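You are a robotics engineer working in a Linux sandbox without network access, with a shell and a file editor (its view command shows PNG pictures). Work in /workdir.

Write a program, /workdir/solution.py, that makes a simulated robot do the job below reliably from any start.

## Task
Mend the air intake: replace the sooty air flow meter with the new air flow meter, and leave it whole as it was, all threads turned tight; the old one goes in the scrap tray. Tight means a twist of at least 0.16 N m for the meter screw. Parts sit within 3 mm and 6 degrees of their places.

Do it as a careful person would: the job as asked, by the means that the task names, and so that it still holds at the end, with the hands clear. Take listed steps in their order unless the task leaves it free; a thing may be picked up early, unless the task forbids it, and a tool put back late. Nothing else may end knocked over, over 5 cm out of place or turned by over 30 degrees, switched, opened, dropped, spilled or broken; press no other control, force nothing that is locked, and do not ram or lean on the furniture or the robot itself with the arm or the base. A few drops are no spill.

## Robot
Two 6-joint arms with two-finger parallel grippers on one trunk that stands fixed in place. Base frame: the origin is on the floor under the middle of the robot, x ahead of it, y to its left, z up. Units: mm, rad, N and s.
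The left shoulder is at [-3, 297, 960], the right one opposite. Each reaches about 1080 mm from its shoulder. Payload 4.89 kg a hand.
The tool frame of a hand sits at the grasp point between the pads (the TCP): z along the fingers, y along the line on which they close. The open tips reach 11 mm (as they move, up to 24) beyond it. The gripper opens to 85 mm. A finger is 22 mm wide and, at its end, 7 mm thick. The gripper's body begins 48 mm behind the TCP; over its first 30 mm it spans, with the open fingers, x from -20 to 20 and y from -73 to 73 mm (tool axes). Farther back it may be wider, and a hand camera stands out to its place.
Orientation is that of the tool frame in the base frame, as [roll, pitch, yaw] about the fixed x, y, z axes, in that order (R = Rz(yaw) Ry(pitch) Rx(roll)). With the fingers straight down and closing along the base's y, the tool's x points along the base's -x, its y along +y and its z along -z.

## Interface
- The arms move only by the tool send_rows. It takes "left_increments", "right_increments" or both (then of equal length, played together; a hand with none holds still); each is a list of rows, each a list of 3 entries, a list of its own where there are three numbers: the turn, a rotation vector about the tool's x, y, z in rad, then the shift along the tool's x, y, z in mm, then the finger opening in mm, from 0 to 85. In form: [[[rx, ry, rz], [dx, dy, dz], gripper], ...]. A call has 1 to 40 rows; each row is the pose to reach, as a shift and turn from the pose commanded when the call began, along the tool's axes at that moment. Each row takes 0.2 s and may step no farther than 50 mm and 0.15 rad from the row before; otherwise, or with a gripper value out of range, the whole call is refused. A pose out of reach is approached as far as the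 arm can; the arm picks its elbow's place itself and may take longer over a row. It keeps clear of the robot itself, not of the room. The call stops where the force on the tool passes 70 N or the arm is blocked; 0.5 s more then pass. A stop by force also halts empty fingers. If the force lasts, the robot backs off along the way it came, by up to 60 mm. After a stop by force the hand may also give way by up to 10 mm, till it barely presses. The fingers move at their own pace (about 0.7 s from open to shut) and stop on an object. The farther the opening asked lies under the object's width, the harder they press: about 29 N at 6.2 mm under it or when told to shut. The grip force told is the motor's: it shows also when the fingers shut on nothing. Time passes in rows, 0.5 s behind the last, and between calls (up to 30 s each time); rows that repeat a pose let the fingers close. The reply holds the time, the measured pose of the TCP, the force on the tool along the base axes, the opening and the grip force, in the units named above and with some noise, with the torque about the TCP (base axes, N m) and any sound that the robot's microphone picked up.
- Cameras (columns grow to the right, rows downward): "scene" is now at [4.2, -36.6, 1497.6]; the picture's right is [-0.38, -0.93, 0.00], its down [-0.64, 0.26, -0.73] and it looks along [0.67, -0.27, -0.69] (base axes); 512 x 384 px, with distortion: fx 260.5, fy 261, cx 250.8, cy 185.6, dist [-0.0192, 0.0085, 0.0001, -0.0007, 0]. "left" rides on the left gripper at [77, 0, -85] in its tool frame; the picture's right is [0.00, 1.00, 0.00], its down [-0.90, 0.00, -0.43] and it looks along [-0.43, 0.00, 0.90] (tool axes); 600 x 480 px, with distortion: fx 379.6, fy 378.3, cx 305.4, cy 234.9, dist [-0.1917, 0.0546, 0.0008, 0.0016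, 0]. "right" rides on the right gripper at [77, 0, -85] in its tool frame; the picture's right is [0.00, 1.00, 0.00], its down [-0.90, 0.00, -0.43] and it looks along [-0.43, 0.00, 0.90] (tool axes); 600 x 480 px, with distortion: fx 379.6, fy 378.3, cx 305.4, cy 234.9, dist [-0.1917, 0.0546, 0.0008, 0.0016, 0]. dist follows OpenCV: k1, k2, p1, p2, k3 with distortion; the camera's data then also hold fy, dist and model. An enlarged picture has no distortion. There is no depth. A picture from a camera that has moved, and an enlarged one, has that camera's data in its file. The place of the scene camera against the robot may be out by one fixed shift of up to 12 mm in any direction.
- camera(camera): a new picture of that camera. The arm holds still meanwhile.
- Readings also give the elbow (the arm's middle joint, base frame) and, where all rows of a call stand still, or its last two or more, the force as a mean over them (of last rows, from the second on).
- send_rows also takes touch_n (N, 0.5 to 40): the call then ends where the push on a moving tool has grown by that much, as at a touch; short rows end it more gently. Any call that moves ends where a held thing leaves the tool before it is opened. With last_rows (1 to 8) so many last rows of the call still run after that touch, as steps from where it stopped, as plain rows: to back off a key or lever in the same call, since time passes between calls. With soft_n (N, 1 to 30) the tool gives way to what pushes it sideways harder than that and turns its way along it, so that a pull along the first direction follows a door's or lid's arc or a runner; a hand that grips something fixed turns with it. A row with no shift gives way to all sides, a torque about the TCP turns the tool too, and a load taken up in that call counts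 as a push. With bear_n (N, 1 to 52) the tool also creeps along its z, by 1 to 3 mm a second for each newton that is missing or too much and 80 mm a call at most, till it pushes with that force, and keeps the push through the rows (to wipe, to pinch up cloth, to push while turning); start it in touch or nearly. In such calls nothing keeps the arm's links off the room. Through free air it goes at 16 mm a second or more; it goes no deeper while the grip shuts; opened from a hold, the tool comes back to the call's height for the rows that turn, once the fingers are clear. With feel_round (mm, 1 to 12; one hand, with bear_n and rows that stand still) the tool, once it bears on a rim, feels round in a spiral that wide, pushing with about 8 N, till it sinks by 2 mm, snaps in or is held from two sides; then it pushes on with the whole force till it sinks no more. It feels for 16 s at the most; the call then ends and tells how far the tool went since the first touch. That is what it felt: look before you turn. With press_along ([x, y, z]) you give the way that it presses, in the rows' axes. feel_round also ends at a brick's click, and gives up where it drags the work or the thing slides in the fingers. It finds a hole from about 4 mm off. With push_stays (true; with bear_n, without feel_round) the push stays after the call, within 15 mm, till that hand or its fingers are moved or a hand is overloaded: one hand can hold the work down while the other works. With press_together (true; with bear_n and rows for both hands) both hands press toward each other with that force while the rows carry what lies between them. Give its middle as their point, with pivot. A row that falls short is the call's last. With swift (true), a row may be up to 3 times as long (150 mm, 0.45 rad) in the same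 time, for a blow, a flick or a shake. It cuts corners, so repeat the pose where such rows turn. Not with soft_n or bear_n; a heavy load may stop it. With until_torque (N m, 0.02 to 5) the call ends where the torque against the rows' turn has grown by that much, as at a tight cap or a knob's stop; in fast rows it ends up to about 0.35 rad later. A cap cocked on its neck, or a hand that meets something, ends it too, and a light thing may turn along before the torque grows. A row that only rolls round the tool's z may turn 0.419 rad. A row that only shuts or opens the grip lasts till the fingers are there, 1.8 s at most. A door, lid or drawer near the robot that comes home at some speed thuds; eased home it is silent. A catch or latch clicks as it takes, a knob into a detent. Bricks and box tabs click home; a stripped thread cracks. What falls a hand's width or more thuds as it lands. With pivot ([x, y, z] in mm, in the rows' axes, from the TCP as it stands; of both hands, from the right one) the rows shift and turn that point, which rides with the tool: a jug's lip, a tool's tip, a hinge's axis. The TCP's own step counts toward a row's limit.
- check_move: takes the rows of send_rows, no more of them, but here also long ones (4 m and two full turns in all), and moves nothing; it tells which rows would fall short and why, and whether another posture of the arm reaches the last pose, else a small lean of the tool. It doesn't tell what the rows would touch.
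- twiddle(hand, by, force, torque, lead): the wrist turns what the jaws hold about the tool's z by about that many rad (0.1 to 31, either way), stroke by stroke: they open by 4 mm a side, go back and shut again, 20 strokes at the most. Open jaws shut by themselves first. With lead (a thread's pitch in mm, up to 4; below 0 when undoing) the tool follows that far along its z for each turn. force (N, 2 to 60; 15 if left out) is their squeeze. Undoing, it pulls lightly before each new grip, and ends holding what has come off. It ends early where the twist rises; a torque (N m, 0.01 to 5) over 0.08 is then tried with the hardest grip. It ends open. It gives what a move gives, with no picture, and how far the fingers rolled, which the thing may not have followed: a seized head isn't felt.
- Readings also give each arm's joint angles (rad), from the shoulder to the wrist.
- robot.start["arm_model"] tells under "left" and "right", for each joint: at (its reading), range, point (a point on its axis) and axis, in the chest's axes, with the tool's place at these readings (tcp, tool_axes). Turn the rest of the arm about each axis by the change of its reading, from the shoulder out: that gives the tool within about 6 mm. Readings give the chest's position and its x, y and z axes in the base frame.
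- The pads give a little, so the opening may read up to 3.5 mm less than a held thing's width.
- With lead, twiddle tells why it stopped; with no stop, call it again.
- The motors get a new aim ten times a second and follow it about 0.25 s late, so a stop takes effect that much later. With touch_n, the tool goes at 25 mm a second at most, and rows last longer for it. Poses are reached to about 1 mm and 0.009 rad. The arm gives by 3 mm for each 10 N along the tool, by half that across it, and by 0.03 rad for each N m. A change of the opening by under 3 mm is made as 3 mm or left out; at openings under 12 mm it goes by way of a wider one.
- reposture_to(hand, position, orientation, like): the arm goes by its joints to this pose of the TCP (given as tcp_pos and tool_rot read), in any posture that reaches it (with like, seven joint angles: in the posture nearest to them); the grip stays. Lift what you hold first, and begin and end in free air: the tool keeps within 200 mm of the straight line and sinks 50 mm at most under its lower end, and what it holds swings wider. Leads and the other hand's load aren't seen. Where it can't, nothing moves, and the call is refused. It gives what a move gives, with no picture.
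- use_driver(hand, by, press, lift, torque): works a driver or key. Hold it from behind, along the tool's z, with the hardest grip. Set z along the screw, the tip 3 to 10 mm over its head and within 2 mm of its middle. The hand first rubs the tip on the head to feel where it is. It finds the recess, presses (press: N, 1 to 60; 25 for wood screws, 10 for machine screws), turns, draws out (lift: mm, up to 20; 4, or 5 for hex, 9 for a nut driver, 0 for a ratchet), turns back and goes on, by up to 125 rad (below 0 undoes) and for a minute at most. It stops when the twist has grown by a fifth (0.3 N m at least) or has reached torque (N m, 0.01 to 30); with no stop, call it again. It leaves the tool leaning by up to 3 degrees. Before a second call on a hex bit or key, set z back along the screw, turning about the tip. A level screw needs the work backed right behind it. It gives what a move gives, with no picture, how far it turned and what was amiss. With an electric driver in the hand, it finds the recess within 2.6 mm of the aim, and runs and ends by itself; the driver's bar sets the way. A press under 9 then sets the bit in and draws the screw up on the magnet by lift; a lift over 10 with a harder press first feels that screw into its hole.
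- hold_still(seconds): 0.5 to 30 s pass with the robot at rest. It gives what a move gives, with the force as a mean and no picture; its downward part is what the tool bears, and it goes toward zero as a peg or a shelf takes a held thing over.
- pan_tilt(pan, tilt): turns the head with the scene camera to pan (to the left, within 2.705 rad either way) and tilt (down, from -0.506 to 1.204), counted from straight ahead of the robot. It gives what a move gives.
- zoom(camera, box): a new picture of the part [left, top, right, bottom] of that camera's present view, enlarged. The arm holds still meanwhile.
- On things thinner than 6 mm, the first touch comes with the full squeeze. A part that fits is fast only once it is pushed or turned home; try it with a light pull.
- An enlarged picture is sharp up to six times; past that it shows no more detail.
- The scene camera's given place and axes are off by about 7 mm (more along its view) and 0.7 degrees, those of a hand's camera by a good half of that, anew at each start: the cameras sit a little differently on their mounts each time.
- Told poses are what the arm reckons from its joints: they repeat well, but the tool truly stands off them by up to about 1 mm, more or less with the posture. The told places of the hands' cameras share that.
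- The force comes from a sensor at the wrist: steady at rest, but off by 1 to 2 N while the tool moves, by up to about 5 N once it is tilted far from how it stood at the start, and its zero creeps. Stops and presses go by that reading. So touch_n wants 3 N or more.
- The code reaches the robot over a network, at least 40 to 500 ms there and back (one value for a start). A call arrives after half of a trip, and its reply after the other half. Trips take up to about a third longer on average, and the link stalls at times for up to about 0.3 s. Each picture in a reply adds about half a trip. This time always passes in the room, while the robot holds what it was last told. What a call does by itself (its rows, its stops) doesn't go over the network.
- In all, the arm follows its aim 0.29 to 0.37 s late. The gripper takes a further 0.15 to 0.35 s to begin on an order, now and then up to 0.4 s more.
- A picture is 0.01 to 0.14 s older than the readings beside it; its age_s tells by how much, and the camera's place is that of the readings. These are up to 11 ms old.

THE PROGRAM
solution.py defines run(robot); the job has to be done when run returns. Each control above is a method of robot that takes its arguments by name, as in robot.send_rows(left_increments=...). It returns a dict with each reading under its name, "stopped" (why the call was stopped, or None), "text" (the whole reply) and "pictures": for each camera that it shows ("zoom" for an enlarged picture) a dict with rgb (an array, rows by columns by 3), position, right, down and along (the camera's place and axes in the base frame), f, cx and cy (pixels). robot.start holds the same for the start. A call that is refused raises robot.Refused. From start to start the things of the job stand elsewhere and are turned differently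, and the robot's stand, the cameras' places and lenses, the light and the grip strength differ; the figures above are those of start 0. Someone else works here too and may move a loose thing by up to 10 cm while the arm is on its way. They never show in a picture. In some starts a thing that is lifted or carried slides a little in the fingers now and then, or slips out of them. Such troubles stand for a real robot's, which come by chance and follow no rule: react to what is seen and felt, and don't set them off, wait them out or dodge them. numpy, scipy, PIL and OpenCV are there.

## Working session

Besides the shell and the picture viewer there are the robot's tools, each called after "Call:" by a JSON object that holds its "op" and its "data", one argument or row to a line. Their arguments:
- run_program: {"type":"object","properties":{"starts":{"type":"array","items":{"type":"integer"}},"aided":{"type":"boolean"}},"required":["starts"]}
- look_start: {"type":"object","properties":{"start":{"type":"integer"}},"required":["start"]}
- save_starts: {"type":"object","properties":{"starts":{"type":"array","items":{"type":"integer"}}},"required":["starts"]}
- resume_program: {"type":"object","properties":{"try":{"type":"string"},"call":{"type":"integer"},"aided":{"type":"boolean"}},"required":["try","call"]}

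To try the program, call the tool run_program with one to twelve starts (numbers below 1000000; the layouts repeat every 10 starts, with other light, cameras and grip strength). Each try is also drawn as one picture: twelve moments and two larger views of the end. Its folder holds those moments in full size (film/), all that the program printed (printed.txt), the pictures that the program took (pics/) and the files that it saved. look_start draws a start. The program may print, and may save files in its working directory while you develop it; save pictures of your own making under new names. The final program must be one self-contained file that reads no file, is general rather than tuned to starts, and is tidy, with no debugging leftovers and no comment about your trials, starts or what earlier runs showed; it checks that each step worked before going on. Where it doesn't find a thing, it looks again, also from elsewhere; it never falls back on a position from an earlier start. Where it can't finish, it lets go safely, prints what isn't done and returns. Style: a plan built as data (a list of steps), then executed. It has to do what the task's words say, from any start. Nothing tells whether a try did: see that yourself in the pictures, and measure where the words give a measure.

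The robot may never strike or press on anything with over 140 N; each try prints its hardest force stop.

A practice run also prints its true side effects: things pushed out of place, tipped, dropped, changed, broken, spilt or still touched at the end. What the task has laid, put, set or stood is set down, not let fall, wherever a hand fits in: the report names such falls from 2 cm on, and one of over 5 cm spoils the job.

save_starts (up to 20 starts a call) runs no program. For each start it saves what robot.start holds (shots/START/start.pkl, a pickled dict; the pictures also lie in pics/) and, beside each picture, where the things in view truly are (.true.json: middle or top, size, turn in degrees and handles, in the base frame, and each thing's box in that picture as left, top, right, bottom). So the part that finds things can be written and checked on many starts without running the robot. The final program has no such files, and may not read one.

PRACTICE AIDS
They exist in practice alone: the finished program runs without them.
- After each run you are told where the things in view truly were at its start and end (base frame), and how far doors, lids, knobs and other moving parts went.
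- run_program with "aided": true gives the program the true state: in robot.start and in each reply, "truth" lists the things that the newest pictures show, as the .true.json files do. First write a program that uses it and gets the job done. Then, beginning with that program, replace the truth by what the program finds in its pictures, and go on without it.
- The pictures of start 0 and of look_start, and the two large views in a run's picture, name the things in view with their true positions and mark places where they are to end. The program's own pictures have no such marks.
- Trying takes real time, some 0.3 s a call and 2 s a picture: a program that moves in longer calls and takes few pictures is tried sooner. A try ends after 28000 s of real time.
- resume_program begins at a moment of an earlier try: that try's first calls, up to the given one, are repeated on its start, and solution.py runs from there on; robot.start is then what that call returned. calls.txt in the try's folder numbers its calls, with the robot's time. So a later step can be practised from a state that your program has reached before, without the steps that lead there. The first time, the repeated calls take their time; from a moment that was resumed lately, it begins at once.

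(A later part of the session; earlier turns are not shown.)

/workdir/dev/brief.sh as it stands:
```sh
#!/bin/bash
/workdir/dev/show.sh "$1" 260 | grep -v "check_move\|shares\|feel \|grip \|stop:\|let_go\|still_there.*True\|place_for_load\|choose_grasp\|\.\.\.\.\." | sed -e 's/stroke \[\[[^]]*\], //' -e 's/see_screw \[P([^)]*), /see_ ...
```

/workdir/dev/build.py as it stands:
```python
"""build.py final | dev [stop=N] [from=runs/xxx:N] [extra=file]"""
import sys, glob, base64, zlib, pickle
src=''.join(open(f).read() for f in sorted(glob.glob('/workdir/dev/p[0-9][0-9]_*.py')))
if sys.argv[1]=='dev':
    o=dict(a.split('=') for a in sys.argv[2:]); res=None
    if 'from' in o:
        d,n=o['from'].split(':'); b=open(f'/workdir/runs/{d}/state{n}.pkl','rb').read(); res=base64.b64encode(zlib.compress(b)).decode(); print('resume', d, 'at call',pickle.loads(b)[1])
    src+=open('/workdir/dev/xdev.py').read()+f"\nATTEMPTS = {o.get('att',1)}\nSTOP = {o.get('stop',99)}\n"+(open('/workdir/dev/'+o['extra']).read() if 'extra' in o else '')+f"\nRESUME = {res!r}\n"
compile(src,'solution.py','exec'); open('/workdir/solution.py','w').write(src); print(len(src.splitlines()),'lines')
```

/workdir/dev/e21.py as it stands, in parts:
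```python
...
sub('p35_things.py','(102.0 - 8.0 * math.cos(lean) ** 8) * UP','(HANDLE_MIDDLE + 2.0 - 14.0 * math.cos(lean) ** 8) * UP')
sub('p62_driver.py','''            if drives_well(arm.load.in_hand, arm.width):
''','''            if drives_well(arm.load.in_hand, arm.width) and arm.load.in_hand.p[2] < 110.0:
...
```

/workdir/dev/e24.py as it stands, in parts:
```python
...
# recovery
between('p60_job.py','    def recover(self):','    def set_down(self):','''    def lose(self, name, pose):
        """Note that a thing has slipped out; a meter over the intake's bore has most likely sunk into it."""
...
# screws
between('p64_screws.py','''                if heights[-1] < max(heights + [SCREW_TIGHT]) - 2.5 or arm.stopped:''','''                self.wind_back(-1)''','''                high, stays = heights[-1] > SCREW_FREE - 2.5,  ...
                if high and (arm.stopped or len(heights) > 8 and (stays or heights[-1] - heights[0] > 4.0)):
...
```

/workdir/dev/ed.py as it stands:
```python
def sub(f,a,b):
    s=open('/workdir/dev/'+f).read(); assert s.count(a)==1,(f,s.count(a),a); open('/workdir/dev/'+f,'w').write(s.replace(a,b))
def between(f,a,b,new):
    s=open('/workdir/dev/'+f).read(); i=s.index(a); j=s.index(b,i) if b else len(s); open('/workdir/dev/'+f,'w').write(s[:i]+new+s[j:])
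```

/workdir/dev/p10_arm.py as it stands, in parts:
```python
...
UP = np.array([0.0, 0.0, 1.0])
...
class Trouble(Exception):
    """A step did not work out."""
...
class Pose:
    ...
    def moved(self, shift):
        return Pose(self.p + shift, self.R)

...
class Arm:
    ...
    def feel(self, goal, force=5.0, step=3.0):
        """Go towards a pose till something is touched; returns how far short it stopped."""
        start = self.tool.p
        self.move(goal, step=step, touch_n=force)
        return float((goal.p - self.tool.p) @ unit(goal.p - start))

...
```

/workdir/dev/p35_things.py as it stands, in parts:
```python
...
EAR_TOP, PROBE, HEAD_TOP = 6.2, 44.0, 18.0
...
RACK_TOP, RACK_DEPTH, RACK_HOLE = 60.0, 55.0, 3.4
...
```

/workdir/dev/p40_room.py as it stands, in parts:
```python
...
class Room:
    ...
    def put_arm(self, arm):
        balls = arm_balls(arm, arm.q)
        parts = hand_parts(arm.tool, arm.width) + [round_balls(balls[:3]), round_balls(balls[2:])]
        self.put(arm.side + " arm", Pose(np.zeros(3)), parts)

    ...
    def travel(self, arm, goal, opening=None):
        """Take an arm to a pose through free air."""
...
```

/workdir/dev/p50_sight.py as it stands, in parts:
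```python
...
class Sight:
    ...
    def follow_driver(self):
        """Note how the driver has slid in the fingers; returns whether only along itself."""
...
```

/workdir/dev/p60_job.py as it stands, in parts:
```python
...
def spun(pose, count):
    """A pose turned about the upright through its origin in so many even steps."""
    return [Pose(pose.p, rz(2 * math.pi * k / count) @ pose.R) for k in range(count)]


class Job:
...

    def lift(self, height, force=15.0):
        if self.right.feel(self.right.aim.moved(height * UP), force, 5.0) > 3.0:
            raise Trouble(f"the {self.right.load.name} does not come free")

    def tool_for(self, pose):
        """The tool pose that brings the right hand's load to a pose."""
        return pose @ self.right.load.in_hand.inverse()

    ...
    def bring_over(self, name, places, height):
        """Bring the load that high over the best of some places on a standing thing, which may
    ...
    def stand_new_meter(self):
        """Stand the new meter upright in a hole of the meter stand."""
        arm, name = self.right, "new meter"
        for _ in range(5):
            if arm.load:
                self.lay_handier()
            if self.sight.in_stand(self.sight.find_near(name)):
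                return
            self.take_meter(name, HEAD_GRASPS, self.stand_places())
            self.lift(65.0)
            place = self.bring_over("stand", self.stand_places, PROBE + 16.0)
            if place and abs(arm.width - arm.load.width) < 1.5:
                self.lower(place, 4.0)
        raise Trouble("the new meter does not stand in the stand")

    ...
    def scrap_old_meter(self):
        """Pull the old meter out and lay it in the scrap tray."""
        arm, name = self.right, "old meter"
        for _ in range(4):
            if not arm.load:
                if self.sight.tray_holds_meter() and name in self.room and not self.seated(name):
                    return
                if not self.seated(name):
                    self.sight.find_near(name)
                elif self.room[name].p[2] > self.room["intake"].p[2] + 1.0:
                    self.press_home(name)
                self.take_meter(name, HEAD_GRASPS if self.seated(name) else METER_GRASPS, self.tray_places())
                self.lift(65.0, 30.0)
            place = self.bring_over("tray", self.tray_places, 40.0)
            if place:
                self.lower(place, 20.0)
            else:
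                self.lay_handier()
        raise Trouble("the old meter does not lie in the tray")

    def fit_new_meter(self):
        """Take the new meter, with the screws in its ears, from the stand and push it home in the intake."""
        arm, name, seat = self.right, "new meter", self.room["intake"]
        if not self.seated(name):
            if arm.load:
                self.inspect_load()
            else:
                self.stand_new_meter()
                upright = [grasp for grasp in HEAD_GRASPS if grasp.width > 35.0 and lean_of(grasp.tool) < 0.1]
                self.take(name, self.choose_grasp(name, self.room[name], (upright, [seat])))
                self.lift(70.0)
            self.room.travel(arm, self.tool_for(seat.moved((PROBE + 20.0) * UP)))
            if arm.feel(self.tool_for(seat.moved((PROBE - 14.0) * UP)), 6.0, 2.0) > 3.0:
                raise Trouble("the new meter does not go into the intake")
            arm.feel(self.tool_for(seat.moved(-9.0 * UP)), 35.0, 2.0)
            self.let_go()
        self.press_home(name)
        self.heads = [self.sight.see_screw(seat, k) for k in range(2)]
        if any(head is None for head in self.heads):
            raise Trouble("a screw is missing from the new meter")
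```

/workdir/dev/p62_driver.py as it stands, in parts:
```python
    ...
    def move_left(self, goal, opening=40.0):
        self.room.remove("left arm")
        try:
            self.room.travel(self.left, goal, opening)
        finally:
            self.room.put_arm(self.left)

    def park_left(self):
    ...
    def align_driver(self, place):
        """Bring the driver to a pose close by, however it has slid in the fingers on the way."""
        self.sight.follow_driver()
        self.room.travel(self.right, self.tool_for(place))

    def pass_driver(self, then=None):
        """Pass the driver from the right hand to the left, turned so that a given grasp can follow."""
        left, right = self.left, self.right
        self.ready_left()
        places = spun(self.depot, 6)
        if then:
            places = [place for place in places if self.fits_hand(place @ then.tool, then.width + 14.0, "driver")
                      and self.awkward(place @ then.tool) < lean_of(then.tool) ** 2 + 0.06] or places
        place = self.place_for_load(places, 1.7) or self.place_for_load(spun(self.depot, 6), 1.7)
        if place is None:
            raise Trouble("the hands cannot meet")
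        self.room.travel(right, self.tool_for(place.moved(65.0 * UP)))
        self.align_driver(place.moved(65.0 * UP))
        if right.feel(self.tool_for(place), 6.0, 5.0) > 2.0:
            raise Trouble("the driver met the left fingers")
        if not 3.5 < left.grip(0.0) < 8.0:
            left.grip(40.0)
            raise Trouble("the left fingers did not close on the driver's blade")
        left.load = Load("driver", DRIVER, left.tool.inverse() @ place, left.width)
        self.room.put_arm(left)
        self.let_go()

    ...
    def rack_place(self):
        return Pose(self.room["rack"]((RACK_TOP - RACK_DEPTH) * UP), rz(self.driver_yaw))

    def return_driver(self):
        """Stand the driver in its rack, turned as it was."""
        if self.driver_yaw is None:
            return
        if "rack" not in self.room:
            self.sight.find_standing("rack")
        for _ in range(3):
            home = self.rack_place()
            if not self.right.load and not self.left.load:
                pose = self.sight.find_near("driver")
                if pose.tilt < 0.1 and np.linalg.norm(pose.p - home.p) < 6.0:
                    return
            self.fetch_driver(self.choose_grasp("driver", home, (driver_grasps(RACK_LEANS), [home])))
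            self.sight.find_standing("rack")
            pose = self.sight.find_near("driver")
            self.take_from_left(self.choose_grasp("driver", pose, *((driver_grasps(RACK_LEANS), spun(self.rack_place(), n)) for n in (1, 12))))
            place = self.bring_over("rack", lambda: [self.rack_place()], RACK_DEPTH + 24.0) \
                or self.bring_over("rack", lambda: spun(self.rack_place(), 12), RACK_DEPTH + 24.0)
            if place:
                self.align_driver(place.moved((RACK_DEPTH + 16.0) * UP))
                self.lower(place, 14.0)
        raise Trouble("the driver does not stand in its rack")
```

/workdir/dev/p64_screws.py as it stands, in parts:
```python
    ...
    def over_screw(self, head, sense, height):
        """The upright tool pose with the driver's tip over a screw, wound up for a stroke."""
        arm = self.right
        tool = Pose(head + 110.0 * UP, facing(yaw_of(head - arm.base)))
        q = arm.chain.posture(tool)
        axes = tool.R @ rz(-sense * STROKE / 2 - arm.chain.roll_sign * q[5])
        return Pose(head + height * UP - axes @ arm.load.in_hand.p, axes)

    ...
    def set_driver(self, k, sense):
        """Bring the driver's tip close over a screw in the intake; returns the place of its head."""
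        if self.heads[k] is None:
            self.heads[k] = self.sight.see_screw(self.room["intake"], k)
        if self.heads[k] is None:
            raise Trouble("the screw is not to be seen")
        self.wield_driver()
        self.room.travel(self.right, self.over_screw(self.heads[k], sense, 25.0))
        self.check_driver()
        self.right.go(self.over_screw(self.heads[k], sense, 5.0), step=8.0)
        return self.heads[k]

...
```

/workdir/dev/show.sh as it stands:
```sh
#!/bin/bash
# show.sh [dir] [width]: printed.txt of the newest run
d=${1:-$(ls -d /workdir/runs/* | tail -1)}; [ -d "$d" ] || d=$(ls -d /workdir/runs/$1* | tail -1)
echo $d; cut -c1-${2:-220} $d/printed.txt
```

```bash
cd /workdir/dev; ./brief.sh 041 170 | head -120
```

```text
/workdir/runs/041_start71
[ 283  484.2] ==== 12 push the new meter home
[ 289  493.2] find_near [new meter] -> P([650.8  -94.31 790.88] y-60.2 t0.0)  
[ 294  500.1] take [new meter, G(w40.0 z[-0.  0. -1.] y[0. 1. 0.])] -> None  
push the new meter home: the new meter does not go into the intake
[ 300  516.0] recover [] -> None  
[ 303  520.1] inspect_meter [] -> True  
[ 307  533.6]      SOUND: heard: snap
[ 322  559.1] see_screw 0] -> [ 799.15 -247.65  851.78]  
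[ 328  566.0] see_screw 1] -> [ 822.5  -293.57  850.47]  
[ 328  566.0] ==== 13 drive the first screw tight
[ 335  576.9] find_near [driver] -> P([522.7  129.62 804.97] y119.1 t0.4)  
[ 340  586.3] take [driver, G(w27.0 z[-0. -0. -1.] y[ 0.87 -0.5   0.  ])] -> None  
[ 345  593.5]   see_handle [] -> P([ 0.91  0.43 98.22] y59.9 t179.4)  
[ 346  593.5] inspect_driver [] -> [P([ 1.36  0.59 98.22] y59.9 t179.4), 0.96]  
[ 349  599.0] see_handle [] -> P([ 2.15  0.27 98.39] y59.9 t178.7)  
[ 351  605.2] 4.71, 14, 0.14] -> 14.91 r p=[ 798.4 -248.1  945.6] f=[-1.5  0.3 10.8] m=[-0.08  0.1  -0.03] w=26.9 q5=2.35 
[ 353  608.9] see_handle [] -> P([ 1.38  0.35 98.23] y59.9 t179.2)  
[ 354  613.8] 4.71, 14, 0.14] -> 14.11 r p=[ 798.1 -247.5  944.8] f=[-0.9 -0.2  9.3] m=[ 0.01  0.13 -0.02] w=26.9 q5=2.36 
[ 356  617.5] see_handle [] -> P([ 1.5   0.3  98.28] y59.9 t179.1)  
[ 357  622.3] 4.71, 14, 0.14] -> 13.62 r p=[ 798.  -248.4  944.3] f=[-1.9 -0.4  9.6] m=[ 0.05  0.14 -0.01] w=26.9 q5=2.36 
[ 359  626.0] see_handle [] -> P([ 1.26  0.35 98.11] y59.9 t179.3)  
[ 360  630.8] 4.71, 14, 0.14] -> 13.11 r p=[ 797.7 -247.7  943.8] f=[-1.   0.8  9.1] m=[ 0.16 -0.04 -0.02] w=26.9 q5=2.36 
[ 362  634.6] see_handle [] -> P([ 1.77 -0.04 98.66] y59.9 t179.0)  
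[ 363  639.4] 4.71, 14, 0.14] -> 12.31 r p=[ 797.8 -247.5  943. ] f=[-0.1 -0.8  9.4] m=[ 0.02  0.02 -0.01] w=26.9 q5=2.36 
[ 365  643.1] see_handle [] -> P([ 1.66  0.45 98.42] y59.8 t179.0)  
[ 366  652.1] 4.71, 35, 0.14] -> 11.81 r p=[ 798.4 -248.3  942.5] f=[0.7 0.7 9.1] m=[ 0.13 -0.05 -0.02] w=26.9 q5=2.35 
[ 368  655.9] see_handle [] -> P([ 1.34  0.19 98.44] y59.9 t179.2)  
[ 369  664.9] 4.71, 35, 0.14] -> 11.20 r p=[ 798.7 -247.8  941.9] f=[-1.6  0.5  8.2] m=[-0.02  0.07 -0.02] w=26.9 q5=2.35 
[ 371  668.6] see_handle [] -> P([ 1.12  0.16 97.8 ] y59.9 t179.4)  
[ 372  677.6] 4.71, 35, 0.14] -> 10.02 r p=[ 798.3 -248.3  940.7] f=[-0.5  2.   9.4] m=[ 0.18  0.05 -0.02] w=26.9 q5=2.36 
[ 374  681.3] see_handle [] -> P([ 1.79  0.28 97.99] y60.0 t179.0)  
[ 375  684.5] 4.71, 35, 0.14] -> 9.91 r p=[ 799.3 -246.9  940.6] f=[0.1 0.4 1.1] m=[-0.04 -0.05 -0.02] w=26.9 q5=-1.47 
[ 383  696.6] tighten [] -> True r p=[ 799.5 -246.5  940.6] f=[-1.5 -0.2 10. ] m=[-0.06  0.07  0.42] w=26.9 q5=-1.21 
[ 385  700.6] ==== 14 drive the second screw tight
[ 388  704.3]   see_handle [] -> P([ 1.11 -0.03 97.54] y59.9 t179.4)  
[ 389  704.3] inspect_driver [] -> [P([ 1.36 -0.01 97.54] y59.9 t179.4), 0.87]  
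[ 392  708.8] see_handle [] -> P([ 1.37 -0.11 97.77] y59.9 t179.2)  
[ 394  714.9] 4.71, 14, 0.14] -> 14.79 r p=[ 822.1 -294.   944.8] f=[-0.4  1.5  7.8] m=[ 0.11  0.04 -0.02] w=26.9 q5=2.35 
[ 396  718.6] see_handle [] -> P([ 1.08  0.13 97.53] y59.9 t179.4)  
[ 397  723.5] 4.71, 14, 0.14] -> 14.39 r p=[ 821.8 -294.3  944.4] f=[-1.1  2.4  9.8] m=[0.17 0.03 0.  ] w=26.9 q5=2.36 
[ 399  727.2] see_handle [] -> P([ 1.59  0.46 98.14] y59.9 t179.1)  
[ 400  732.0] 4.71, 14, 0.14] -> 13.70 r p=[ 821.2 -293.7  943.7] f=[0.6 2.2 9.1] m=[ 0.19 -0.08 -0.03] w=26.9 q5=2.35 
[ 402  735.7] see_handle [] -> P([ 1.17  0.32 97.74] y59.9 t179.3)  
[ 403  740.5] 4.71, 14, 0.14] -> 13.09 r p=[ 822.  -293.8  943.1] f=[-0.3  0.   7.6] m=[ 0.02  0.01 -0.01] w=26.9 q5=2.36 
[ 405  744.2] see_handle [] -> P([ 1.24  0.07 97.61] y59.9 t179.3)  
[ 406  749.0] 4.71, 14, 0.14] -> 12.29 r p=[ 822.7 -294.3  942.3] f=[-1.3  2.  10. ] m=[ 0.17  0.02 -0.03] w=26.9 q5=2.35 
[ 408  752.9] see_handle [] -> P([ 1.27  0.28 97.31] y59.9 t179.3)  
[ 409  761.9] 4.71, 35, 0.14] -> 11.89 r p=[ 821.4 -293.7  941.9] f=[-1.2  1.5  9.3] m=[ 0.04  0.07 -0.03] w=26.9 q5=2.36 
[ 411  765.6] see_handle [] -> P([ 1.07  0.   97.49] y59.9 t179.4)  
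[ 412  774.6] 4.71, 35, 0.14] -> 11.09 r p=[ 821.9 -294.5  941.1] f=[-1.3  1.2  9.4] m=[0.11 0.05 0.  ] w=26.9 q5=2.36 
[ 414  778.3] see_handle [] -> P([ 1.35  0.1  97.82] y59.9 t179.2)  
[ 415  787.4] 4.71, 35, 0.14] -> 10.69 r p=[ 821.5 -294.   940.7] f=[-1.6 -0.3  9.2] m=[ 0.03  0.09 -0.03] w=26.9 q5=2.35 
[ 417  791.1] see_handle [] -> P([ 1.2   0.15 97.72] y59.9 t179.3)  
[ 418  794.3] 4.71, 35, 0.14] -> 10.50 r p=[ 822.2 -292.8  940.5] f=[-0.7 -0.2  1.5] m=[ 0.02 -0.1  -0.03] w=26.9 q5=-1.40 
[ 428  809.5] tighten [] -> True r p=[ 822.3 -292.3  940.5] f=[-1.9 -0.5  8. ] m=[-0.03  0.04  0.74] w=26.9 q5=-1.12 
[ 430  813.5] ==== 15 stand the driver in its rack
[ 433  819.3]   see_handle [] -> P([ 0.66 -0.24 97.35] y59.9 t179.6)  
[ 439  828.6] pass_driver [G(w27.0 z[ 0.42 -0.   -0.91] y[0. 1. 0.])] -> None  
[ 443  833.2] find_standing [rack] -> P([1049.33 -336.5   740.88] y-49.1 t0.0)  
[ 449  843.8] find_near [driver] -> P([522.57 129.09 805.6 ] y117.8 t0.2)  
[ 454  851.3] take [driver, G(w27.0 z[ 0.42 -0.   -0.91] y[0. 1. 0.])] -> None  
[ 459  861.5] still_stands [rack] -> True  
[ 460  861.5] see_handle [] -> P([ 40.89  -0.44 100.33] y179.9 t155.7)  
stand the driver in its rack: the driver met something on its way down
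[ 465  870.8] recover [] -> None  
[ 469  877.6]   see_handle [] -> P([ 42.87   0.62 101.12] y180.0 t154.9)  
[ 475  887.3] pass_driver [G(w27.0 z[ 0.42 -0.   -0.91] y[0. 1. 0.])] -> None  
[ 479  892.3] find_standing [rack] -> P([1050.17 -336.21  740.88] y-49.4 t0.0)  
[ 485  902.7] find_near [driver] -> P([522.65 131.06 805.27] y57.0 t0.7)  
[ 490  912.0] take [driver, G(w27.0 z[ 0.42 -0.   -0.91] y[0. 1. 0.])] -> None  
[ 495  922.3] still_stands [rack] -> True  
[ 496  922.3] see_handle [] -> P([39.43  0.59 96.06] y180.0 t155.3)  
[ 507  939.0] find_near [driver] -> P([1049.98 -335.93  745.92] y15.5 t0.2)  
[ 507  939.0] ==== 16 take the hands clear
[ 511  946.1] end
```

```bash
cd /workdir/dev; grep -l -i "crack" ../runs/*/printed.txt; grep -h "tighten \[\] -> True" ../runs/03*/printed.txt ../runs/04*/printed.txt | sed 's/.*m=\[\([^]]*\)\].*/\1/' | awk '{print $3}' | sort -n | tr '\n' ' '; echo; python3 build.py dev att=10 stop=13 from=038_start62:12
```

```text
0.22 0.23 0.25 0.25 0.25 0.26 0.26 0.27 0.28 0.29 0.29 0.29 0.29 0.29 0.3 0.3 0.42 0.42 0.55 0.58 0.64 0.74 0.93 1. 
resume 038_start62 at call 453
2419 lines
```

Call:
{"op": "resume_program", "data": {
  "try": "038_start62",
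  "call": 453
}}

```text
start 62: the program ran to its end; ended at 693 s after 43 calls; force stops 0; side effects: driver stand was pushed out of place; meter driver is still touched; picture: runs/042_start62/film.png
truly, at the start (base frame, mm): new air flow meter middle [893.0, 50.0, 755.0], turned -134.0 degrees; meter screw middle [893.0, -223.0, 837.0], turned -45.0 degrees; sooty air flow meter middle [887.0, -195.0, 822.0], turned -45.0 degrees; scrap tray top [966.0, -405.0, 744.0], turned -33.0 degrees; meter stand middle [772.0, 24.0, 765.0], turned -38.0 degrees
truly, at the end (base frame, mm): new air flow meter middle [887.0, -194.0, 822.0], turned -45.0 degrees; meter screw middle [870.0, -177.0, 842.0], turned 168.0 degrees; meter screw middle [893.0, -223.0, 842.0], turned 90.0 degrees; sooty air flow meter middle [967.0, -405.0, 758.0], turned 60.0 degrees; scrap tray top [966.0, -405.0, 744.0], turned -33.0 degrees; green screwdriver middle [653.0, 203.0, 869.0], turned -15.0 degrees; tool stand middle [1007.0, -180.0, 770.0], turned 45.0 degrees; meter stand middle [773.0, 24.0, 765.0], turned -38.0 degrees; scrap tray middle [966.0, -405.0, 752.0], turned -33.0 degrees; leaflet middle [1144.0, 37.0, 873.0], turned -37.0 degrees
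193.1  865.8] f=[ 0.3  0.2 -0.5] m=[-0.04  0.06  0.03] w=54.0 q5=0.89 
[ 472  659.4] let_go [] -> None  
[ 475  665.6]      stop: stopped in row 15 (right hand): the force on the tool changed by as much as was asked; the commanded pose now lies on the row's line, as far along as the tool g
[ 475  665.6] feel [P([ 883.98 -197.86  862.15] y-164.9 t180.0), 6.00, 4.00] -> 14.75 r p=[ 884.2 -197.9  876.9] f=[0.2 0.3 0.6] m=[-0.07  0.04  0.03] w=0.0 q5=-0.16 
[ 478  671.6] grip [50.00] -> 49.60 r p=[ 883.6 -197.9  917.9] f=[ 0.7  0.5 -1.1] m=[-0.06  0.11  0.  ] w=49.6 q5=-0.15 
[ 490  684.6] see_screw [P([ 883.98 -197.86  834.52] y-45.1 t0.0), 0] -> [ 869.89 -176.44  849.37]  
[ 496  692.9] see_screw [P([ 883.98 -197.86  834.52] y-45.1 t0.0), 1] -> [ 893.14 -222.4   850.58]  
[ 496  692.9] end
.................................................................................................................................................................................................................................................................................................................................................................................................................................................................................................................................................................................................................................................................................................................................................................................................................................................................................................................................................................................................................................................................................................................................................................................................................................................................................................................................................................................................................................................................................................................................................................................................................................................................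...................................................................................................
```

```bash
cd /workdir/dev; ./brief.sh 038_start62 200 | head -70; ls ../runs/038_start62 | head -40
```

```text
/workdir/runs/038_start62
[   0    0.0] ==== 0 look over the bench
[   6    3.9] survey [] -> None {'left arm': P([0. 0. 0.] y0.0 t0.0), 'bench': P([777.87  40.96 740.12] y0.0 t0.0), 'stand': P([777.87  40.96 740.12] y141.9 t0.0), 'intake': P([ 880.99 -181.67  835.12
[   6    3.9] ==== 1 calibrate the hand's camera
[  27   32.5] calibrate [] -> None mount [ 0.79 -0.07 -0.01] [ 3.66 -1.76 -9.14] {'left arm': P([0. 0. 0.] y0.0 t0.0), 'bench': P([772.32  24.53 739.52] y0.0 t0.0), 'stand': P([772.32  24.53 739.52] y
[  27   32.5] ==== 2 find the old meter in the intake
[  33   42.3]   see_screw 0, 20.00] -> [ 869.87 -176.61  845.23]  
[  39   49.4]   see_screw 1, 20.00] -> [ 893.14 -222.63  844.04]  
[  40   49.4] find_seat [] -> [[ 869.87 -176.61  845.23], [ 893.14 -222.63  844.04]]  
[  40   49.4] ==== 3 stand the new meter in the meter stand
[  52   59.6]   find_loose [new meter] -> P([903.56  49.16 764.18] y-133.9 t65.7)  cpu 2.7
[  52   59.6] find_near [new meter] -> P([903.56  49.16 764.18] y-133.9 t65.7)  cpu 2.7
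[  57   71.4] take [new meter, G(w16.0 z[-0.6  0.8  0. ] y[-0.8 -0.6  0. ])] -> None  
[  63   85.5] lay_handier [] -> None  
[  69   92.8] find_near [new meter] -> P([673.99 -99.6  764.22] y170.3 t66.2)  
[  74  106.5] take [new meter, G(w28.0 z[ 0.    0.5  -0.87] y[-1.  0.  0.])] -> None  
[  78  115.7] still_stands [stand] -> True  
[  87  133.7] find_near [new meter] -> P([751.09  -4.11 789.52] y-60.2 t0.0)  
[  87  133.7] ==== 4 choose where to pass the driver
[  87  133.7] ==== 5 bring the left hand there
[  91  141.6] ==== 6 fetch the driver
[ 100  150.5] find_loose [driver] -> P([1068.94 -259.82  744.34] y14.6 t0.3)  cpu 2.4
[ 105  160.8] take [driver, G(w27.0 z[ 0.5  -0.   -0.87] y[0. 1. 0.])] -> None  
[ 109  170.1]   see_handle [] -> P([ 58.63   0.57 111.33] y-180.0 t149.7)  
[ 115  179.6] pass_driver [None] -> None  
[ 115  179.6] ==== 7 undo the first screw
[ 176  195.7] find_near [driver] -> P([652.42 203.58 805.25] y45.2 t0.3)  cpu 2.3
[ 181  202.5] take [driver, G(w27.0 z[ 0. -0. -1.] y[0. 1. 0.])] -> None  
[ 186  209.8]   see_handle [] -> P([ 0.16  0.64 99.51] y179.8 t179.5)  
[ 187  209.8] inspect_driver [] -> [P([ 0.56  1.06 99.51] y179.8 t179.5), 0.92]  
[ 190  216.2] see_handle [] -> P([-0.14  1.22 99.23] y179.8 t179.6)  
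[ 192  222.3] -4.71, 12, 0.55] -> 10.97 r p=[ 870.3 -175.8  941.6] f=[ 0.2 -1.5  8.7] m=[-0.2   0.29 -0.02] w=26.8 q5=-2.35 
[ 194  226.1] see_handle [] -> P([-0.14  0.75 99.13] y179.8 t179.7)  
[ 195  230.9] -4.71, 12, 0.55] -> 11.57 r p=[ 869.9 -175.8  942.2] f=[-0.3 -0.6  8.6] m=[-0.13  0.21 -0.01] w=26.8 q5=-2.36 
[ 197  234.7] see_handle [] -> P([ 0.63  0.36 99.15] y179.8 t179.4)  
[ 198  239.5] -4.71, 12, 0.55] -> 11.99 r p=[ 870.  -175.   942.6] f=[-0.9 -1.2  8.9] m=[-0.22  0.26 -0.02] w=26.8 q5=-2.35 
[ 200  243.2] see_handle [] -> P([ 0.19  0.91 98.9 ] y179.8 t179.7)  
[ 201  248.1] -4.71, 12, 0.55] -> 12.67 r p=[ 869.9 -176.   943.3] f=[-0.3 -0.7  8. ] m=[-0.15  0.19 -0.02] w=26.8 q5=-2.36 
[ 203  251.8] see_handle [] -> P([-0.02  0.49 98.42] y179.9 t179.8)  
[ 204  256.6] -4.71, 12, 0.55] -> 14.16 r p=[ 870.  -176.3  943.7] f=[-0.5 -1.8  8.6] m=[-0.19  0.12 -0.01] w=26.8 q5=-2.35 
[ 206  260.4] see_handle [] -> P([-0.24  0.63 99.2 ] y179.8 t179.9)  
[ 207  265.2] -4.71, 12, 0.55] -> 13.79 r p=[ 869.7 -175.8  944.1] f=[-0.5 -1.1  9. ] m=[-0.15  0.22 -0.01] w=26.8 q5=-2.36 
[ 209  269.0] see_handle [] -> P([ 0.55  0.78 98.57] y179.6 t179.4)  
[ 210  273.8] -4.71, 12, 0.55] -> 14.28 r p=[ 870.3 -176.2  944.6] f=[ 0.5 -1.8  7.7] m=[-0.16  0.13 -0.01] w=26.8 q5=-2.35 
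[ 212  277.5] see_handle [] -> P([ 0.37  0.7  98.99] y179.9 t179.6)  
[ 213  282.3] -4.71, 12, 0.55] -> 17.97 r p=[ 869.5 -174.7  948.3] f=[-0.5 -0.3 10. ] m=[-0.02  0.22 -0.01] w=26.8 q5=-2.36 
[ 215  286.1] see_handle [] -> P([ 0.12  0.48 98.3 ] y179.8 t179.7)  
[ 216  291.0] -4.71, 12, 0.55] -> 15.98 r p=[ 870.1 -176.2  945.4] f=[ 1.4 -0.6  8. ] m=[-0.1   0.12  0.01] w=26.8 q5=-2.36 
[ 217  293.7] ==== 8 undo the second screw
[ 220  297.5]   see_handle [] -> P([ 0.5   0.66 98.9 ] y179.8 t179.5)  
[ 221  297.5] inspect_driver [] -> [P([ 0.71  0.79 98.9 ] y179.8 t179.5), 0.80]  
[ 224  306.9] see_handle [] -> P([ 0.55  0.88 98.95] y179.8 t179.5)  
[ 226  313.5] -4.71, 12, 0.55] -> 10.98 r p=[ 893.1 -222.2  941. ] f=[ 0.5 -1.9  8.7] m=[-0.18  0.21  0.  ] w=26.8 q5=-2.36 
[ 228  317.2] see_handle [] -> P([ 0.69  0.53 98.65] y179.9 t179.4)  
[ 229  322.1] -4.71, 12, 0.55] -> 11.68 r p=[ 893.5 -222.4  941.7] f=[ 0.1 -1.5  9.6] m=[-0.2   0.21  0.  ] w=26.8 q5=-2.35 
[ 231  325.8] see_handle [] -> P([ 0.51  0.59 98.15] y179.9 t179.5)  
[ 232  330.6] -4.71, 12, 0.55] -> 13.23 r p=[ 893.  -221.8  942.5] f=[-0.1 -0.8  9.4] m=[-0.15  0.28  0.  ] w=26.8 q5=-2.36 
[ 234  334.6] see_handle [] -> P([ 0.26  0.37 98.64] y179.8 t179.6)  
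[ 235  339.4] -4.71, 12, 0.55] -> 16.42 r p=[ 892.2 -221.1  945.7] f=[ 0.  2. 10.] m=[ 0.14  0.28 -0.01] w=26.8 q5=-2.36 
[ 237  343.2] see_handle [] -> P([-0.41  0.42 97.73] y179.8 t179.9)  
[ 238  348.0] -4.71, 12, 0.55] -> 17.22 r p=[ 892.5 -220.9  946.5] f=[-1.   2.3  9.9] m=[ 0.09  0.37 -0.01] w=26.8 q5=-2.35 
[ 240  351.7] see_handle [] -> P([-0.08  0.89 98.21] y179.8 t179.8)  
[ 241  356.6] -4.71, 12, 0.55] -> 14.73 r p=[ 892.9 -222.3  944. ] f=[ 0.2 -0.3 10.3] m=[0.06 0.25 0.  ] w=26.8 q5=-2.36 
[ 242  359.3] ==== 9 move the first screw to the new meter
[ 245  363.9]   see_handle [] -> P([ 0.24  0.36 99.2 ] y179.8 t179.6)  
[ 251  373.5] pass_driver [None] -> None  
[ 257  382.9] find_near [new meter] -> P([751.33  -4.39 789.52] y-60.1 t0.0)  
[ 263  390.9] see_screw 0] -> [ 869.88 -176.66  849.71]  
[ 268  403.3] take_screw [[ 869.88 -176.66  849.71], 0] -> True  
[ 274  412.7] insert_screw [P([751.33  -4.39 789.52] y-60.1 t0.0), 0] -> None  
calls.txt
film
film.png
pics
printed.txt
solution.py
state0.pkl
state1.pkl
state10.pkl
state11.pkl
state12.pkl
state2.pkl
state3.pkl
state4.pkl
state5.pkl
state6.pkl
state7.pkl
state8.pkl
state9.pkl
```

```bash
cd /workdir/dev; sed -n 1,12p ../runs/038_start62/printed.txt | cut -c1-700; grep -n "==== 6" -A 22 ../runs/038_start62/printed.txt | cut -c1-220; ./brief.sh 038_start62 200 | sed -n 70,100p; ls ../shots
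```

```text
[   0    0.0] ==== 0 look over the bench
[   6    3.9] survey [] -> None {'left arm': P([0. 0. 0.] y0.0 t0.0), 'bench': P([777.87  40.96 740.12] y0.0 t0.0), 'stand': P([777.87  40.96 740.12] y141.9 t0.0), 'intake': P([ 880.99 -181.67  835.12] y-42.1 t0.0), 'leaflet': P([1091.13  -27.73  740.12] y-36.4 t0.0), 'tray': P([ 970.   -390.7   740.12] y148.9 t0.0), 'driver': P([1070.13 -244.96  745.12] y-11.5 t0.0), 'rack': P([1066.44 -257.49  740.12] y98.6 t0.0)} cpu 2.2
[   6    3.9] ==== 1 calibrate the hand's camera
[  27   32.5] calibrate [] -> None mount [ 0.79 -0.07 -0.01] [ 3.66 -1.76 -9.14] {'left arm': P([0. 0. 0.] y0.0 t0.0), 'bench': P([772.32  24.53 739.52] y0.0 t0.0), 'stand': P([772.32  24.53 739.52] y142.1 t0.0), 'intake': P([ 883.27 -192.96  834.52] y-42.1 t0.0), 'leaflet': P([1093.74  -38.76  739.52] y-36.4 t0.0), 'tray': P([ 972.43 -402.4   739.52] y146.0 t0.0), 'driver': P([1072.68 -256.39  744.52] y-8.6 t0.0), 'rack': P([1068.83 -268.75  739.52] y98.6 t0.0)} cpu 2.8
[  27   32.5] ==== 2 find the old meter in the intake
[  33   42.3]   see_screw [P([ 883.27 -192.96  834.52] y-42.1 t0.0), 0, 20.00] -> [ 869.87 -176.61  845.23]  
[  39   49.4]   see_screw [P([ 883.27 -192.96  834.52] y-42.1 t0.0), 1, 20.00] -> [ 893.14 -222.63  844.04]  
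[  40   49.4] find_seat [] -> [[ 869.87 -176.61  845.23], [ 893.14 -222.63  844.04]]  
[  40   49.4] ==== 3 stand the new meter in the meter stand
[  52   59.6]   find_loose [new meter] -> P([903.56  49.16 764.18] y-133.9 t65.7)  cpu 2.7
[  52   59.6]        shares [0.77, 0.48, 0.71, 0.37, 0.35, 0.41]
[  52   59.6] find_near [new meter] -> P([903.56  49.16 764.18] y-133.9 t65.7)  cpu 2.7
48:[  91  141.6] ==== 6 fetch the driver
49-[ 100  150.5] find_loose [driver] -> P([1068.94 -259.82  744.34] y14.6 t0.3)  cpu 2.4
50-[ 100  150.5]      shares [0.82, 0.82, 0.71, 0.46, 0.42, 0.46]
51-[ 100  150.5] choose_grasp  -> G(w27.0 z[ 0.5  -0.   -0.87] y[0. 1. 0.])  
52-[ 103  156.2]   still_there [driver] -> True  
53-[ 103  156.2]        shares [0.92]
54-[ 104  159.5]   feel [P([1063.73 -260.61  851.06] y-165.3 t150.0), 6.00, 5.00] -> -0.23 r p=[1063.8 -261.5  850.7] f=[-2.1  0.2 -0.7] m=[ 0.02 -0.32 -0.02] w=42.0 q5=-0.23 
55-[ 105  160.8]   grip [0.00] -> 26.80 r p=[1063.9 -261.4  850.8] f=[-1.8 -0.4 -0.6] m=[ 0.11 -0.27  0.03] w=26.8 q5=-0.23 
56-[ 105  160.8] take [driver, G(w27.0 z[ 0.5  -0.   -0.87] y[0. 1. 0.])] -> None  
57-[ 106  164.3] feel [P([1063.79 -260.98  915.93] y-165.3 t150.1), 15.00, 5.00] -> 0.13 r p=[1064.2 -261.1  915.8] f=[-1.5  0.2 -1.5] m=[ 0.04 -0.24 -0.03] w=26.8 q5=-0.23 
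58-[ 106  164.3]   place_for_load  -> P([652.32 204.53 804.52] y45.0 t0.0)  
59-[ 109  170.1]   see_handle [] -> P([ 58.63   0.57 111.33] y-180.0 t149.7)  
60-[ 112  174.8]   feel [P([648.47 200.68 930.25] y-135.0 t150.0), 6.00, 5.00] -> 0.16 r p=[648.5 200.2 930.4] f=[-1.5  0.2 -2.2] m=[ 0.09 -0.25 -0.06] w=26.8 q5=-0.13 
61-[ 113  176.3]   grip [0.00] -> 5.60 l p=[646.3 210.  843.7] f=[0.3 3.8 3.7] m=[ 0.    0.19 -0.42] w=5.6 q5=-0.56 
62-[ 114  177.7]     grip [40.80] -> 40.80 r p=[648.6 200.3 930.6] f=[-1.6  0.1 -1.6] m=[ 0.11 -0.26 -0.05] w=40.8 q5=-0.13 
63-[ 115  179.6]   let_go [] -> None  
64-[ 115  179.6] pass_driver [None] -> None  
65-[ 115  179.6] ==== 7 undo the first screw
66-[ 117  180.7]   check_move False P([622.8  232.23 996.13] y136.5 t144.0) right hand would fall short: row 5 (row 5: the arm would meet the other arm; short by 5.0 mm and 0.14 rad; no clear posture reaches the last pos
67-[ 118  180.7]   check_move False P([622.8  232.23 996.13] y136.5 t144.0) right hand would fall short: row 6, 7 (row 6: the arm would meet the other arm; short by 5.0 mm and 0.14 rad; no clear posture reaches the last 
68-[ 119  180.7]   check_move False P([622.8  232.23 996.13] y136.5 t144.0) right hand would fall short: row 6, 7 (row 6: the arm would meet the other arm; short by 5.0 mm and 0.14 rad; no clear posture reaches the last 
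69-[ 120  180.7]   check_move False P([622.8  232.23 996.13] y136.5 t144.0) right hand would fall short: row 6, 7 (row 6: the arm would meet the other arm; short by 5.0 mm and 0.14 rad; no clear posture reaches the last 
70-[ 121  180.7]   check_move False P([622.8  232.23 996.13] y136.5 t144.0) right hand would fall short: row 6, 7 (row 6: the arm would meet the other arm; short by 5.0 mm and 0.192 rad; no clear posture reaches the last
[ 274  412.7] insert_screw [P([751.33  -4.39 789.52] y-60.1 t0.0), 0] -> None  
[ 286  424.3] see_screw 0] -> [743.44  19.84 804.63]  
[ 286  424.3] ==== 10 move the second screw to the new meter
[ 293  434.3] find_near [new meter] -> P([751.52  -4.49 789.52] y-60.0 t0.0)  
[ 299  444.4] see_screw 1] -> [ 893.3  -222.48  848.2 ]  
[ 306  457.1] take_screw [[ 893.3  -222.48  848.2 ], 1] -> False  
[ 367  474.0] find_near [driver] -> P([653.95 202.69 804.99] y45.2 t0.9)  cpu 3.1
[ 372  480.9] take [driver, G(w27.0 z[ 0. -0. -1.] y[0. 1. 0.])] -> None  
[ 377  488.0]   see_handle [] -> P([ 1.4   0.64 99.75] y179.9 t179.3)  
[ 378  488.0] inspect_driver [] -> [P([ 1.55  0.89 99.75] y179.9 t179.3), 0.93]  
[ 381  494.8] see_handle [] -> P([  1.82   0.86 100.15] y179.9 t179.1)  
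[ 383  501.0] -4.71, 12, 0.55] -> 14.43 r p=[ 892.7 -221.4  945.3] f=[ 0.6 -1.   8.6] m=[-0.12  0.14  0.01] w=26.8 q5=-2.35 
[ 385  504.9] see_handle [] -> P([ 1.26  1.   99.19] y179.9 t179.5)  
[ 386  509.7] -4.71, 12, 0.55] -> 14.92 r p=[ 892.8 -221.6  945.8] f=[-1.3  0.3  9.8] m=[-0.01  0.18  0.  ] w=26.8 q5=-2.35 
[ 388  513.4] see_handle [] -> P([ 1.4   0.5  99.78] y179.9 t179.4)  
[ 389  518.2] -4.71, 12, 0.55] -> 15.13 r p=[ 893.1 -221.7  946. ] f=[-0.2  0.2 10.2] m=[0.   0.13 0.  ] w=26.8 q5=-2.36 
[ 391  522.0] see_handle [] -> P([ 1.57  0.58 99.25] y179.9 t179.3)  
[ 392  526.8] -4.71, 12, 0.55] -> 14.93 r p=[ 893.1 -221.3  945.8] f=[0.1 0.4 8.8] m=[-0.01  0.16  0.  ] w=26.8 q5=-2.36 
[ 396  534.1]   see_handle [] -> P([ 1.86  0.05 99.32] y179.9 t179.1)  
[ 402  543.7] pass_driver [None] -> None  
[ 408  553.1] find_near [new meter] -> P([751.23  -4.52 789.52] y-60.1 t0.0)  
[ 414  561.2] see_screw 1] -> [ 892.88 -222.65  849.94]  
[ 419  570.5] take_screw [[ 892.88 -222.65  849.94], 1] -> True  
[ 425  580.8] insert_screw [P([751.23  -4.52 789.52] y-60.1 t0.0), 1] -> None  
[ 434  590.4] see_screw 1] -> [753.63 -30.94 805.74]  
[ 434  590.4] ==== 11 lay the old meter in the scrap tray
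[ 437  594.0]   find_standing [tray] -> P([ 966.39 -404.51  739.52] y147.3 t0.0)  
[ 438  594.0] tray_holds_meter [] -> False  
[ 442  602.2] take [old meter, G(w28.0 z[ 0.    0.5  -0.87] y[-1.  0.  0.])] -> None  
[ 443  605.6]      SOUND: heard: pop
[ 446  610.8] still_stands [tray] -> True  
0
1
10
11
12
13
14
15
16
17
18
19
2
3
4
5
6
7
8
9
```

View /workdir/runs/042_start62/film.png

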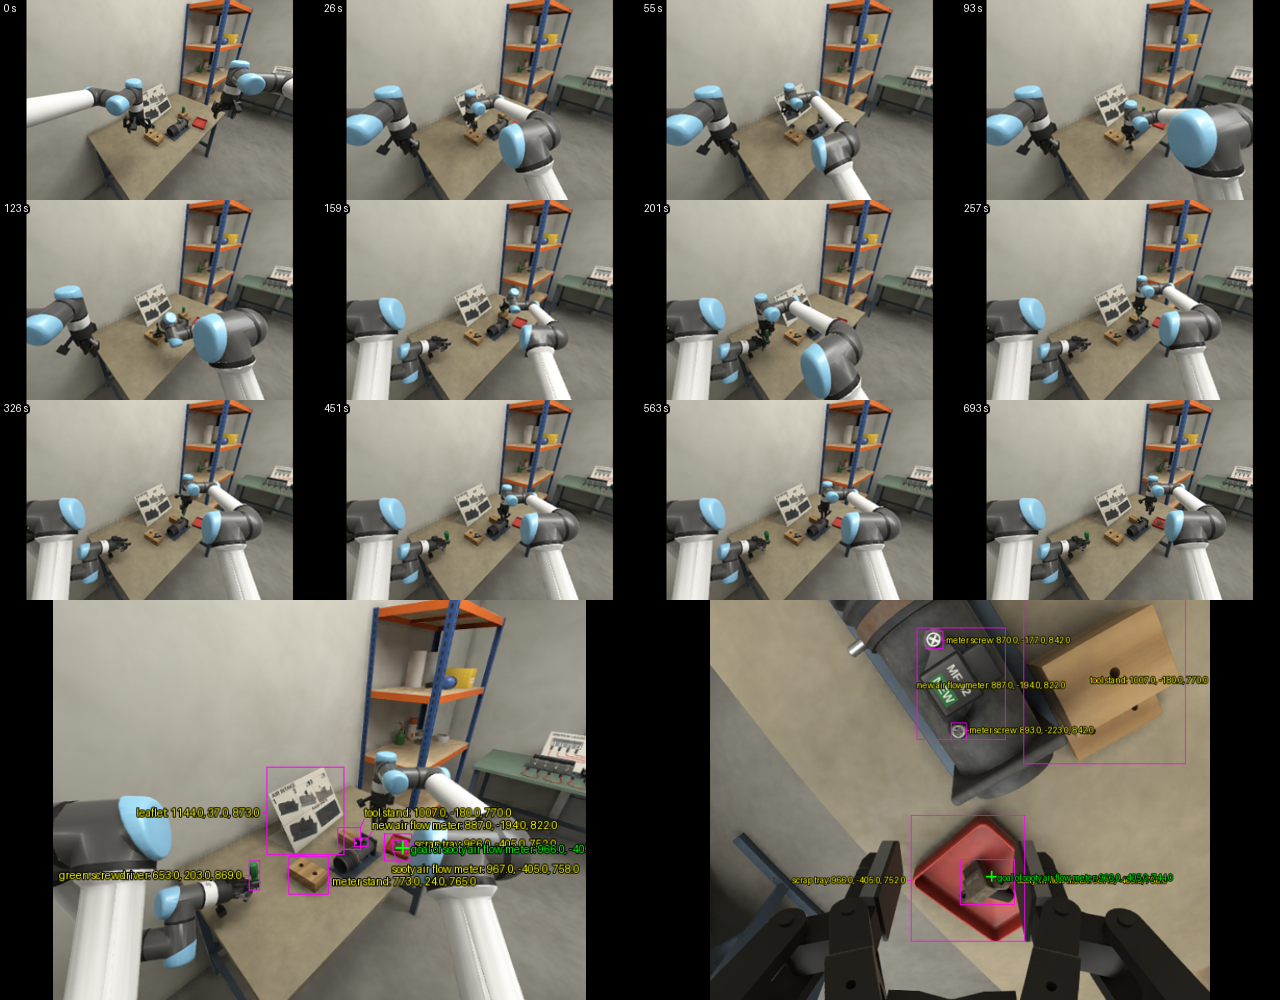

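```bash
cd /workdir/dev; cat > e25.py <<'E'
from ed import *
between('p60_job.py','    def lift(self, height, force=15.0):','    def tool_for(self, pose):','''    def lift(self, force=15.0):
        """Lift the load well clear of any hole; a driver that slides meanwhile is lifted so much more."""
        arm, load = self.right, self.right.load
        floor = (arm.tool @ load.in_hand).p[2]
        if arm.feel(arm.aim.moved(85.0 * UP), force, 5.0) > 20.0:
            raise Trouble(f"the {load.name} does not come free")
        if load.name == "driver":
            self.sight.follow_driver()
            short = floor + 85.0 - (arm.tool @ load.in_hand).p[2]
            if short > 8.0:
                arm.feel(arm.aim.moved(short * UP), force, 5.0)

''')
sub('p60_job.py','''            self.lift(65.0)
            place = self.bring_over("stand", self.stand_places, PROBE + 16.0)''','''            self.lift()
            place = self.bring_over("stand", self.stand_places, PROBE + 26.0)''')
sub('p60_job.py','self.lift(65.0, 30.0)','self.lift(30.0)')
sub('p60_job.py','self.lift(70.0)','self.lift()')
sub('p60_job.py','self.bring_over("tray", self.tray_places, 40.0)','self.bring_over("tray", self.tray_places, 50.0)')
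sub('p60_job.py','self.tool_for(seat.moved((PROBE + 20.0) * UP))','self.tool_for(seat.moved((PROBE + 30.0) * UP))')
sub('p62_driver.py','''        self.room.put_arm(self.left)
        self.lift(65.0)''','''        self.room.put_arm(self.left)
        self.lift()''')
sub('p62_driver.py','            self.lift(65.0)','            self.lift()')
sub('p62_driver.py','''        self.room.travel(right, self.tool_for(place.moved(65.0 * UP)))
        self.align_driver(place.moved(65.0 * UP))''','''        self.room.travel(right, self.tool_for(place.moved(85.0 * UP)))
        self.align_driver(place.moved(65.0 * UP))''')
sub('p62_driver.py','''lambda: [self.rack_place()], RACK_DEPTH + 24.0)''','''lambda: [self.rack_place()], RACK_DEPTH + 35.0)''')
sub('p62_driver.py','''spun(self.rack_place(), 12), RACK_DEPTH + 24.0)''','''spun(self.rack_place(), 12), RACK_DEPTH + 35.0)''')
sub('p64_screws.py','self.over_screw(self.heads[k], sense, 25.0))','self.over_screw(self.heads[k], sense, 35.0))')
E
python3 e25.py; grep -n "lift(" p*.py; for r in 035_start58 036_start58 037_start62 ; do echo == $r; grep -v "^\[" ../runs/$r/printed.txt | grep -v "^\.\.\." | uniq -c | head; done; grep -l "slipped out" ../runs/*/printed.txt
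```

```text
p60_job.py:116:    def lift(self, force=15.0):
p60_job.py:255:            self.lift()
p60_job.py:321:                self.lift(30.0)
p60_job.py:339:                self.lift()
p62_driver.py:74:        self.lift()
p62_driver.py:89:            self.lift()
== 035_start58
      2 undo the first screw: the driver has shifted in the fingers
      1 undo the first screw: there is no clear way for the right arm to [523. 164. 987.]
      3 undo the first screw: the driver has shifted in the fingers
== 036_start58
      1 undo the first screw: the driver does not turn the screw out
      1 undo the second screw: the driver slipped out of the fingers
== 037_start62
      1 stand the new meter in the meter stand: the new meter met something on its way down
      1 stand the new meter in the meter stand: the new meter slipped out of the fingers
      8 stand the new meter in the meter stand: the new meter is not to be found
../runs/018_start35/printed.txt
../runs/025_start5/printed.txt
../runs/032_start52/printed.txt
../runs/036_start58/printed.txt
../runs/037_start62/printed.txt
../runs/038_start62/printed.txt
../runs/038_start71/printed.txt
../runs/038_start78/printed.txt
```

```bash
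cd /workdir/dev; grep -n "see_handle" ../runs/0{2,3,4}*/printed.txt | awk -F'P\\(\\[' '{print $1 $2}' | grep -v " t17[0-9]\.\| t180" | cut -c1-140 | head -70
```

```text
../runs/036_start58/printed.txt:58:[ 157  385.3]   see_handle [] -> 101.81   0.46  13.97] y-90.8 t89.4)  
../runs/036_start58/printed.txt:273:[ 518 1254.7] see_handle [] ->  26.59   0.27 105.41] y-118.9 t163.0)  
../runs/037_start60/printed.txt:42:[  98  147.7]   see_handle [] -> 31.48  0.32 98.42] y-118.5 t160.0)  
../runs/037_start60/printed.txt:291:[ 494  927.3] see_handle [] -> 30.55  0.63 98.81] y-179.9 t160.7)  
../runs/037_start64/printed.txt:69:[ 133  207.1]   see_handle [] -> 42.38  0.19 97.69] y-117.6 t154.6)  
../runs/037_start64/printed.txt:280:[ 489  951.7] see_handle [] -> 38.36 -0.59 98.3 ] y-179.9 t156.5)  
../runs/037_start66/printed.txt:58:[ 109  170.1]   see_handle [] -> 39.84  0.68 96.94] y-117.8 t155.4)  
../runs/037_start66/printed.txt:293:[ 500  952.4] see_handle [] -> 42.46 -0.24 97.19] y-117.5 t153.9)  
../runs/037_start67/printed.txt:42:[  92  144.2]   see_handle [] -> 71.66 -0.51 89.67] y-141.3 t136.1)  
../runs/038_start62/printed.txt:59:[ 109  170.1]   see_handle [] ->  58.63   0.57 111.33] y-180.0 t149.7)  
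../runs/038_start67/printed.txt:42:[  92  150.0]   see_handle [] -> 72.08  1.14 89.75] y-141.1 t136.0)  
../runs/038_start67/printed.txt:732:[1030 1458.9] see_handle [] -> 70.97  0.45 87.66] y-141.1 t135.7)  
../runs/038_start71/printed.txt:42:[  92  130.7]   see_handle [] ->  42.32   0.72 100.69] y-180.0 t154.8)  
../runs/038_start72/printed.txt:69:[ 141  235.2]   see_handle [] -> 47.51 -0.25 95.78] y-179.9 t150.9)  
../runs/038_start72/printed.txt:470:[ 676 1084.8] see_handle [] -> 47.41 -0.12 95.69] y-179.9 t150.7)  
../runs/038_start73/printed.txt:58:[ 109  201.7]   see_handle [] -> 31.41  0.53 97.22] y179.9 t159.8)  
../runs/038_start73/printed.txt:266:[ 466 1031.7] see_handle [] -> 31.85 -0.57 98.49] y179.8 t160.0)  
../runs/038_start75/printed.txt:42:[  92  123.2]   see_handle [] -> 23.67 -0.14 98.76] y-119.1 t165.1)  
../runs/038_start75/printed.txt:248:[ 453  814.5] see_handle [] -> 22.17  0.28 99.99] y-179.9 t166.1)  
../runs/038_start77/printed.txt:83:[ 142  214.5]   see_handle [] -> 70.52  0.66 87.99] y-141.1 t135.9)  
../runs/038_start77/printed.txt:399:[ 590  943.8] see_handle [] -> 71.36  0.19 88.38] y-141.2 t135.9)  
../runs/038_start78/printed.txt:42:[  92  158.2]   see_handle [] -> 24.94  0.11 99.08] y-180.0 t164.1)  
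../runs/041_start71/printed.txt:107:[ 460  861.5] see_handle [] ->  40.89  -0.44 100.33] y179.9 t155.7)  
../runs/041_start71/printed.txt:115:[ 469  877.6]   see_handle [] ->  42.87   0.62 101.12] y180.0 t154.9)  
../runs/041_start71/printed.txt:134:[ 496  922.3] see_handle [] -> 39.43  0.59 96.06] y180.0 t155.3)  
```

```bash
cd /workdir/dev; echo "PAD=0" > nopad.py; python3 build.py dev att=10 extra=nopad.py
```

```text
2428 lines
```

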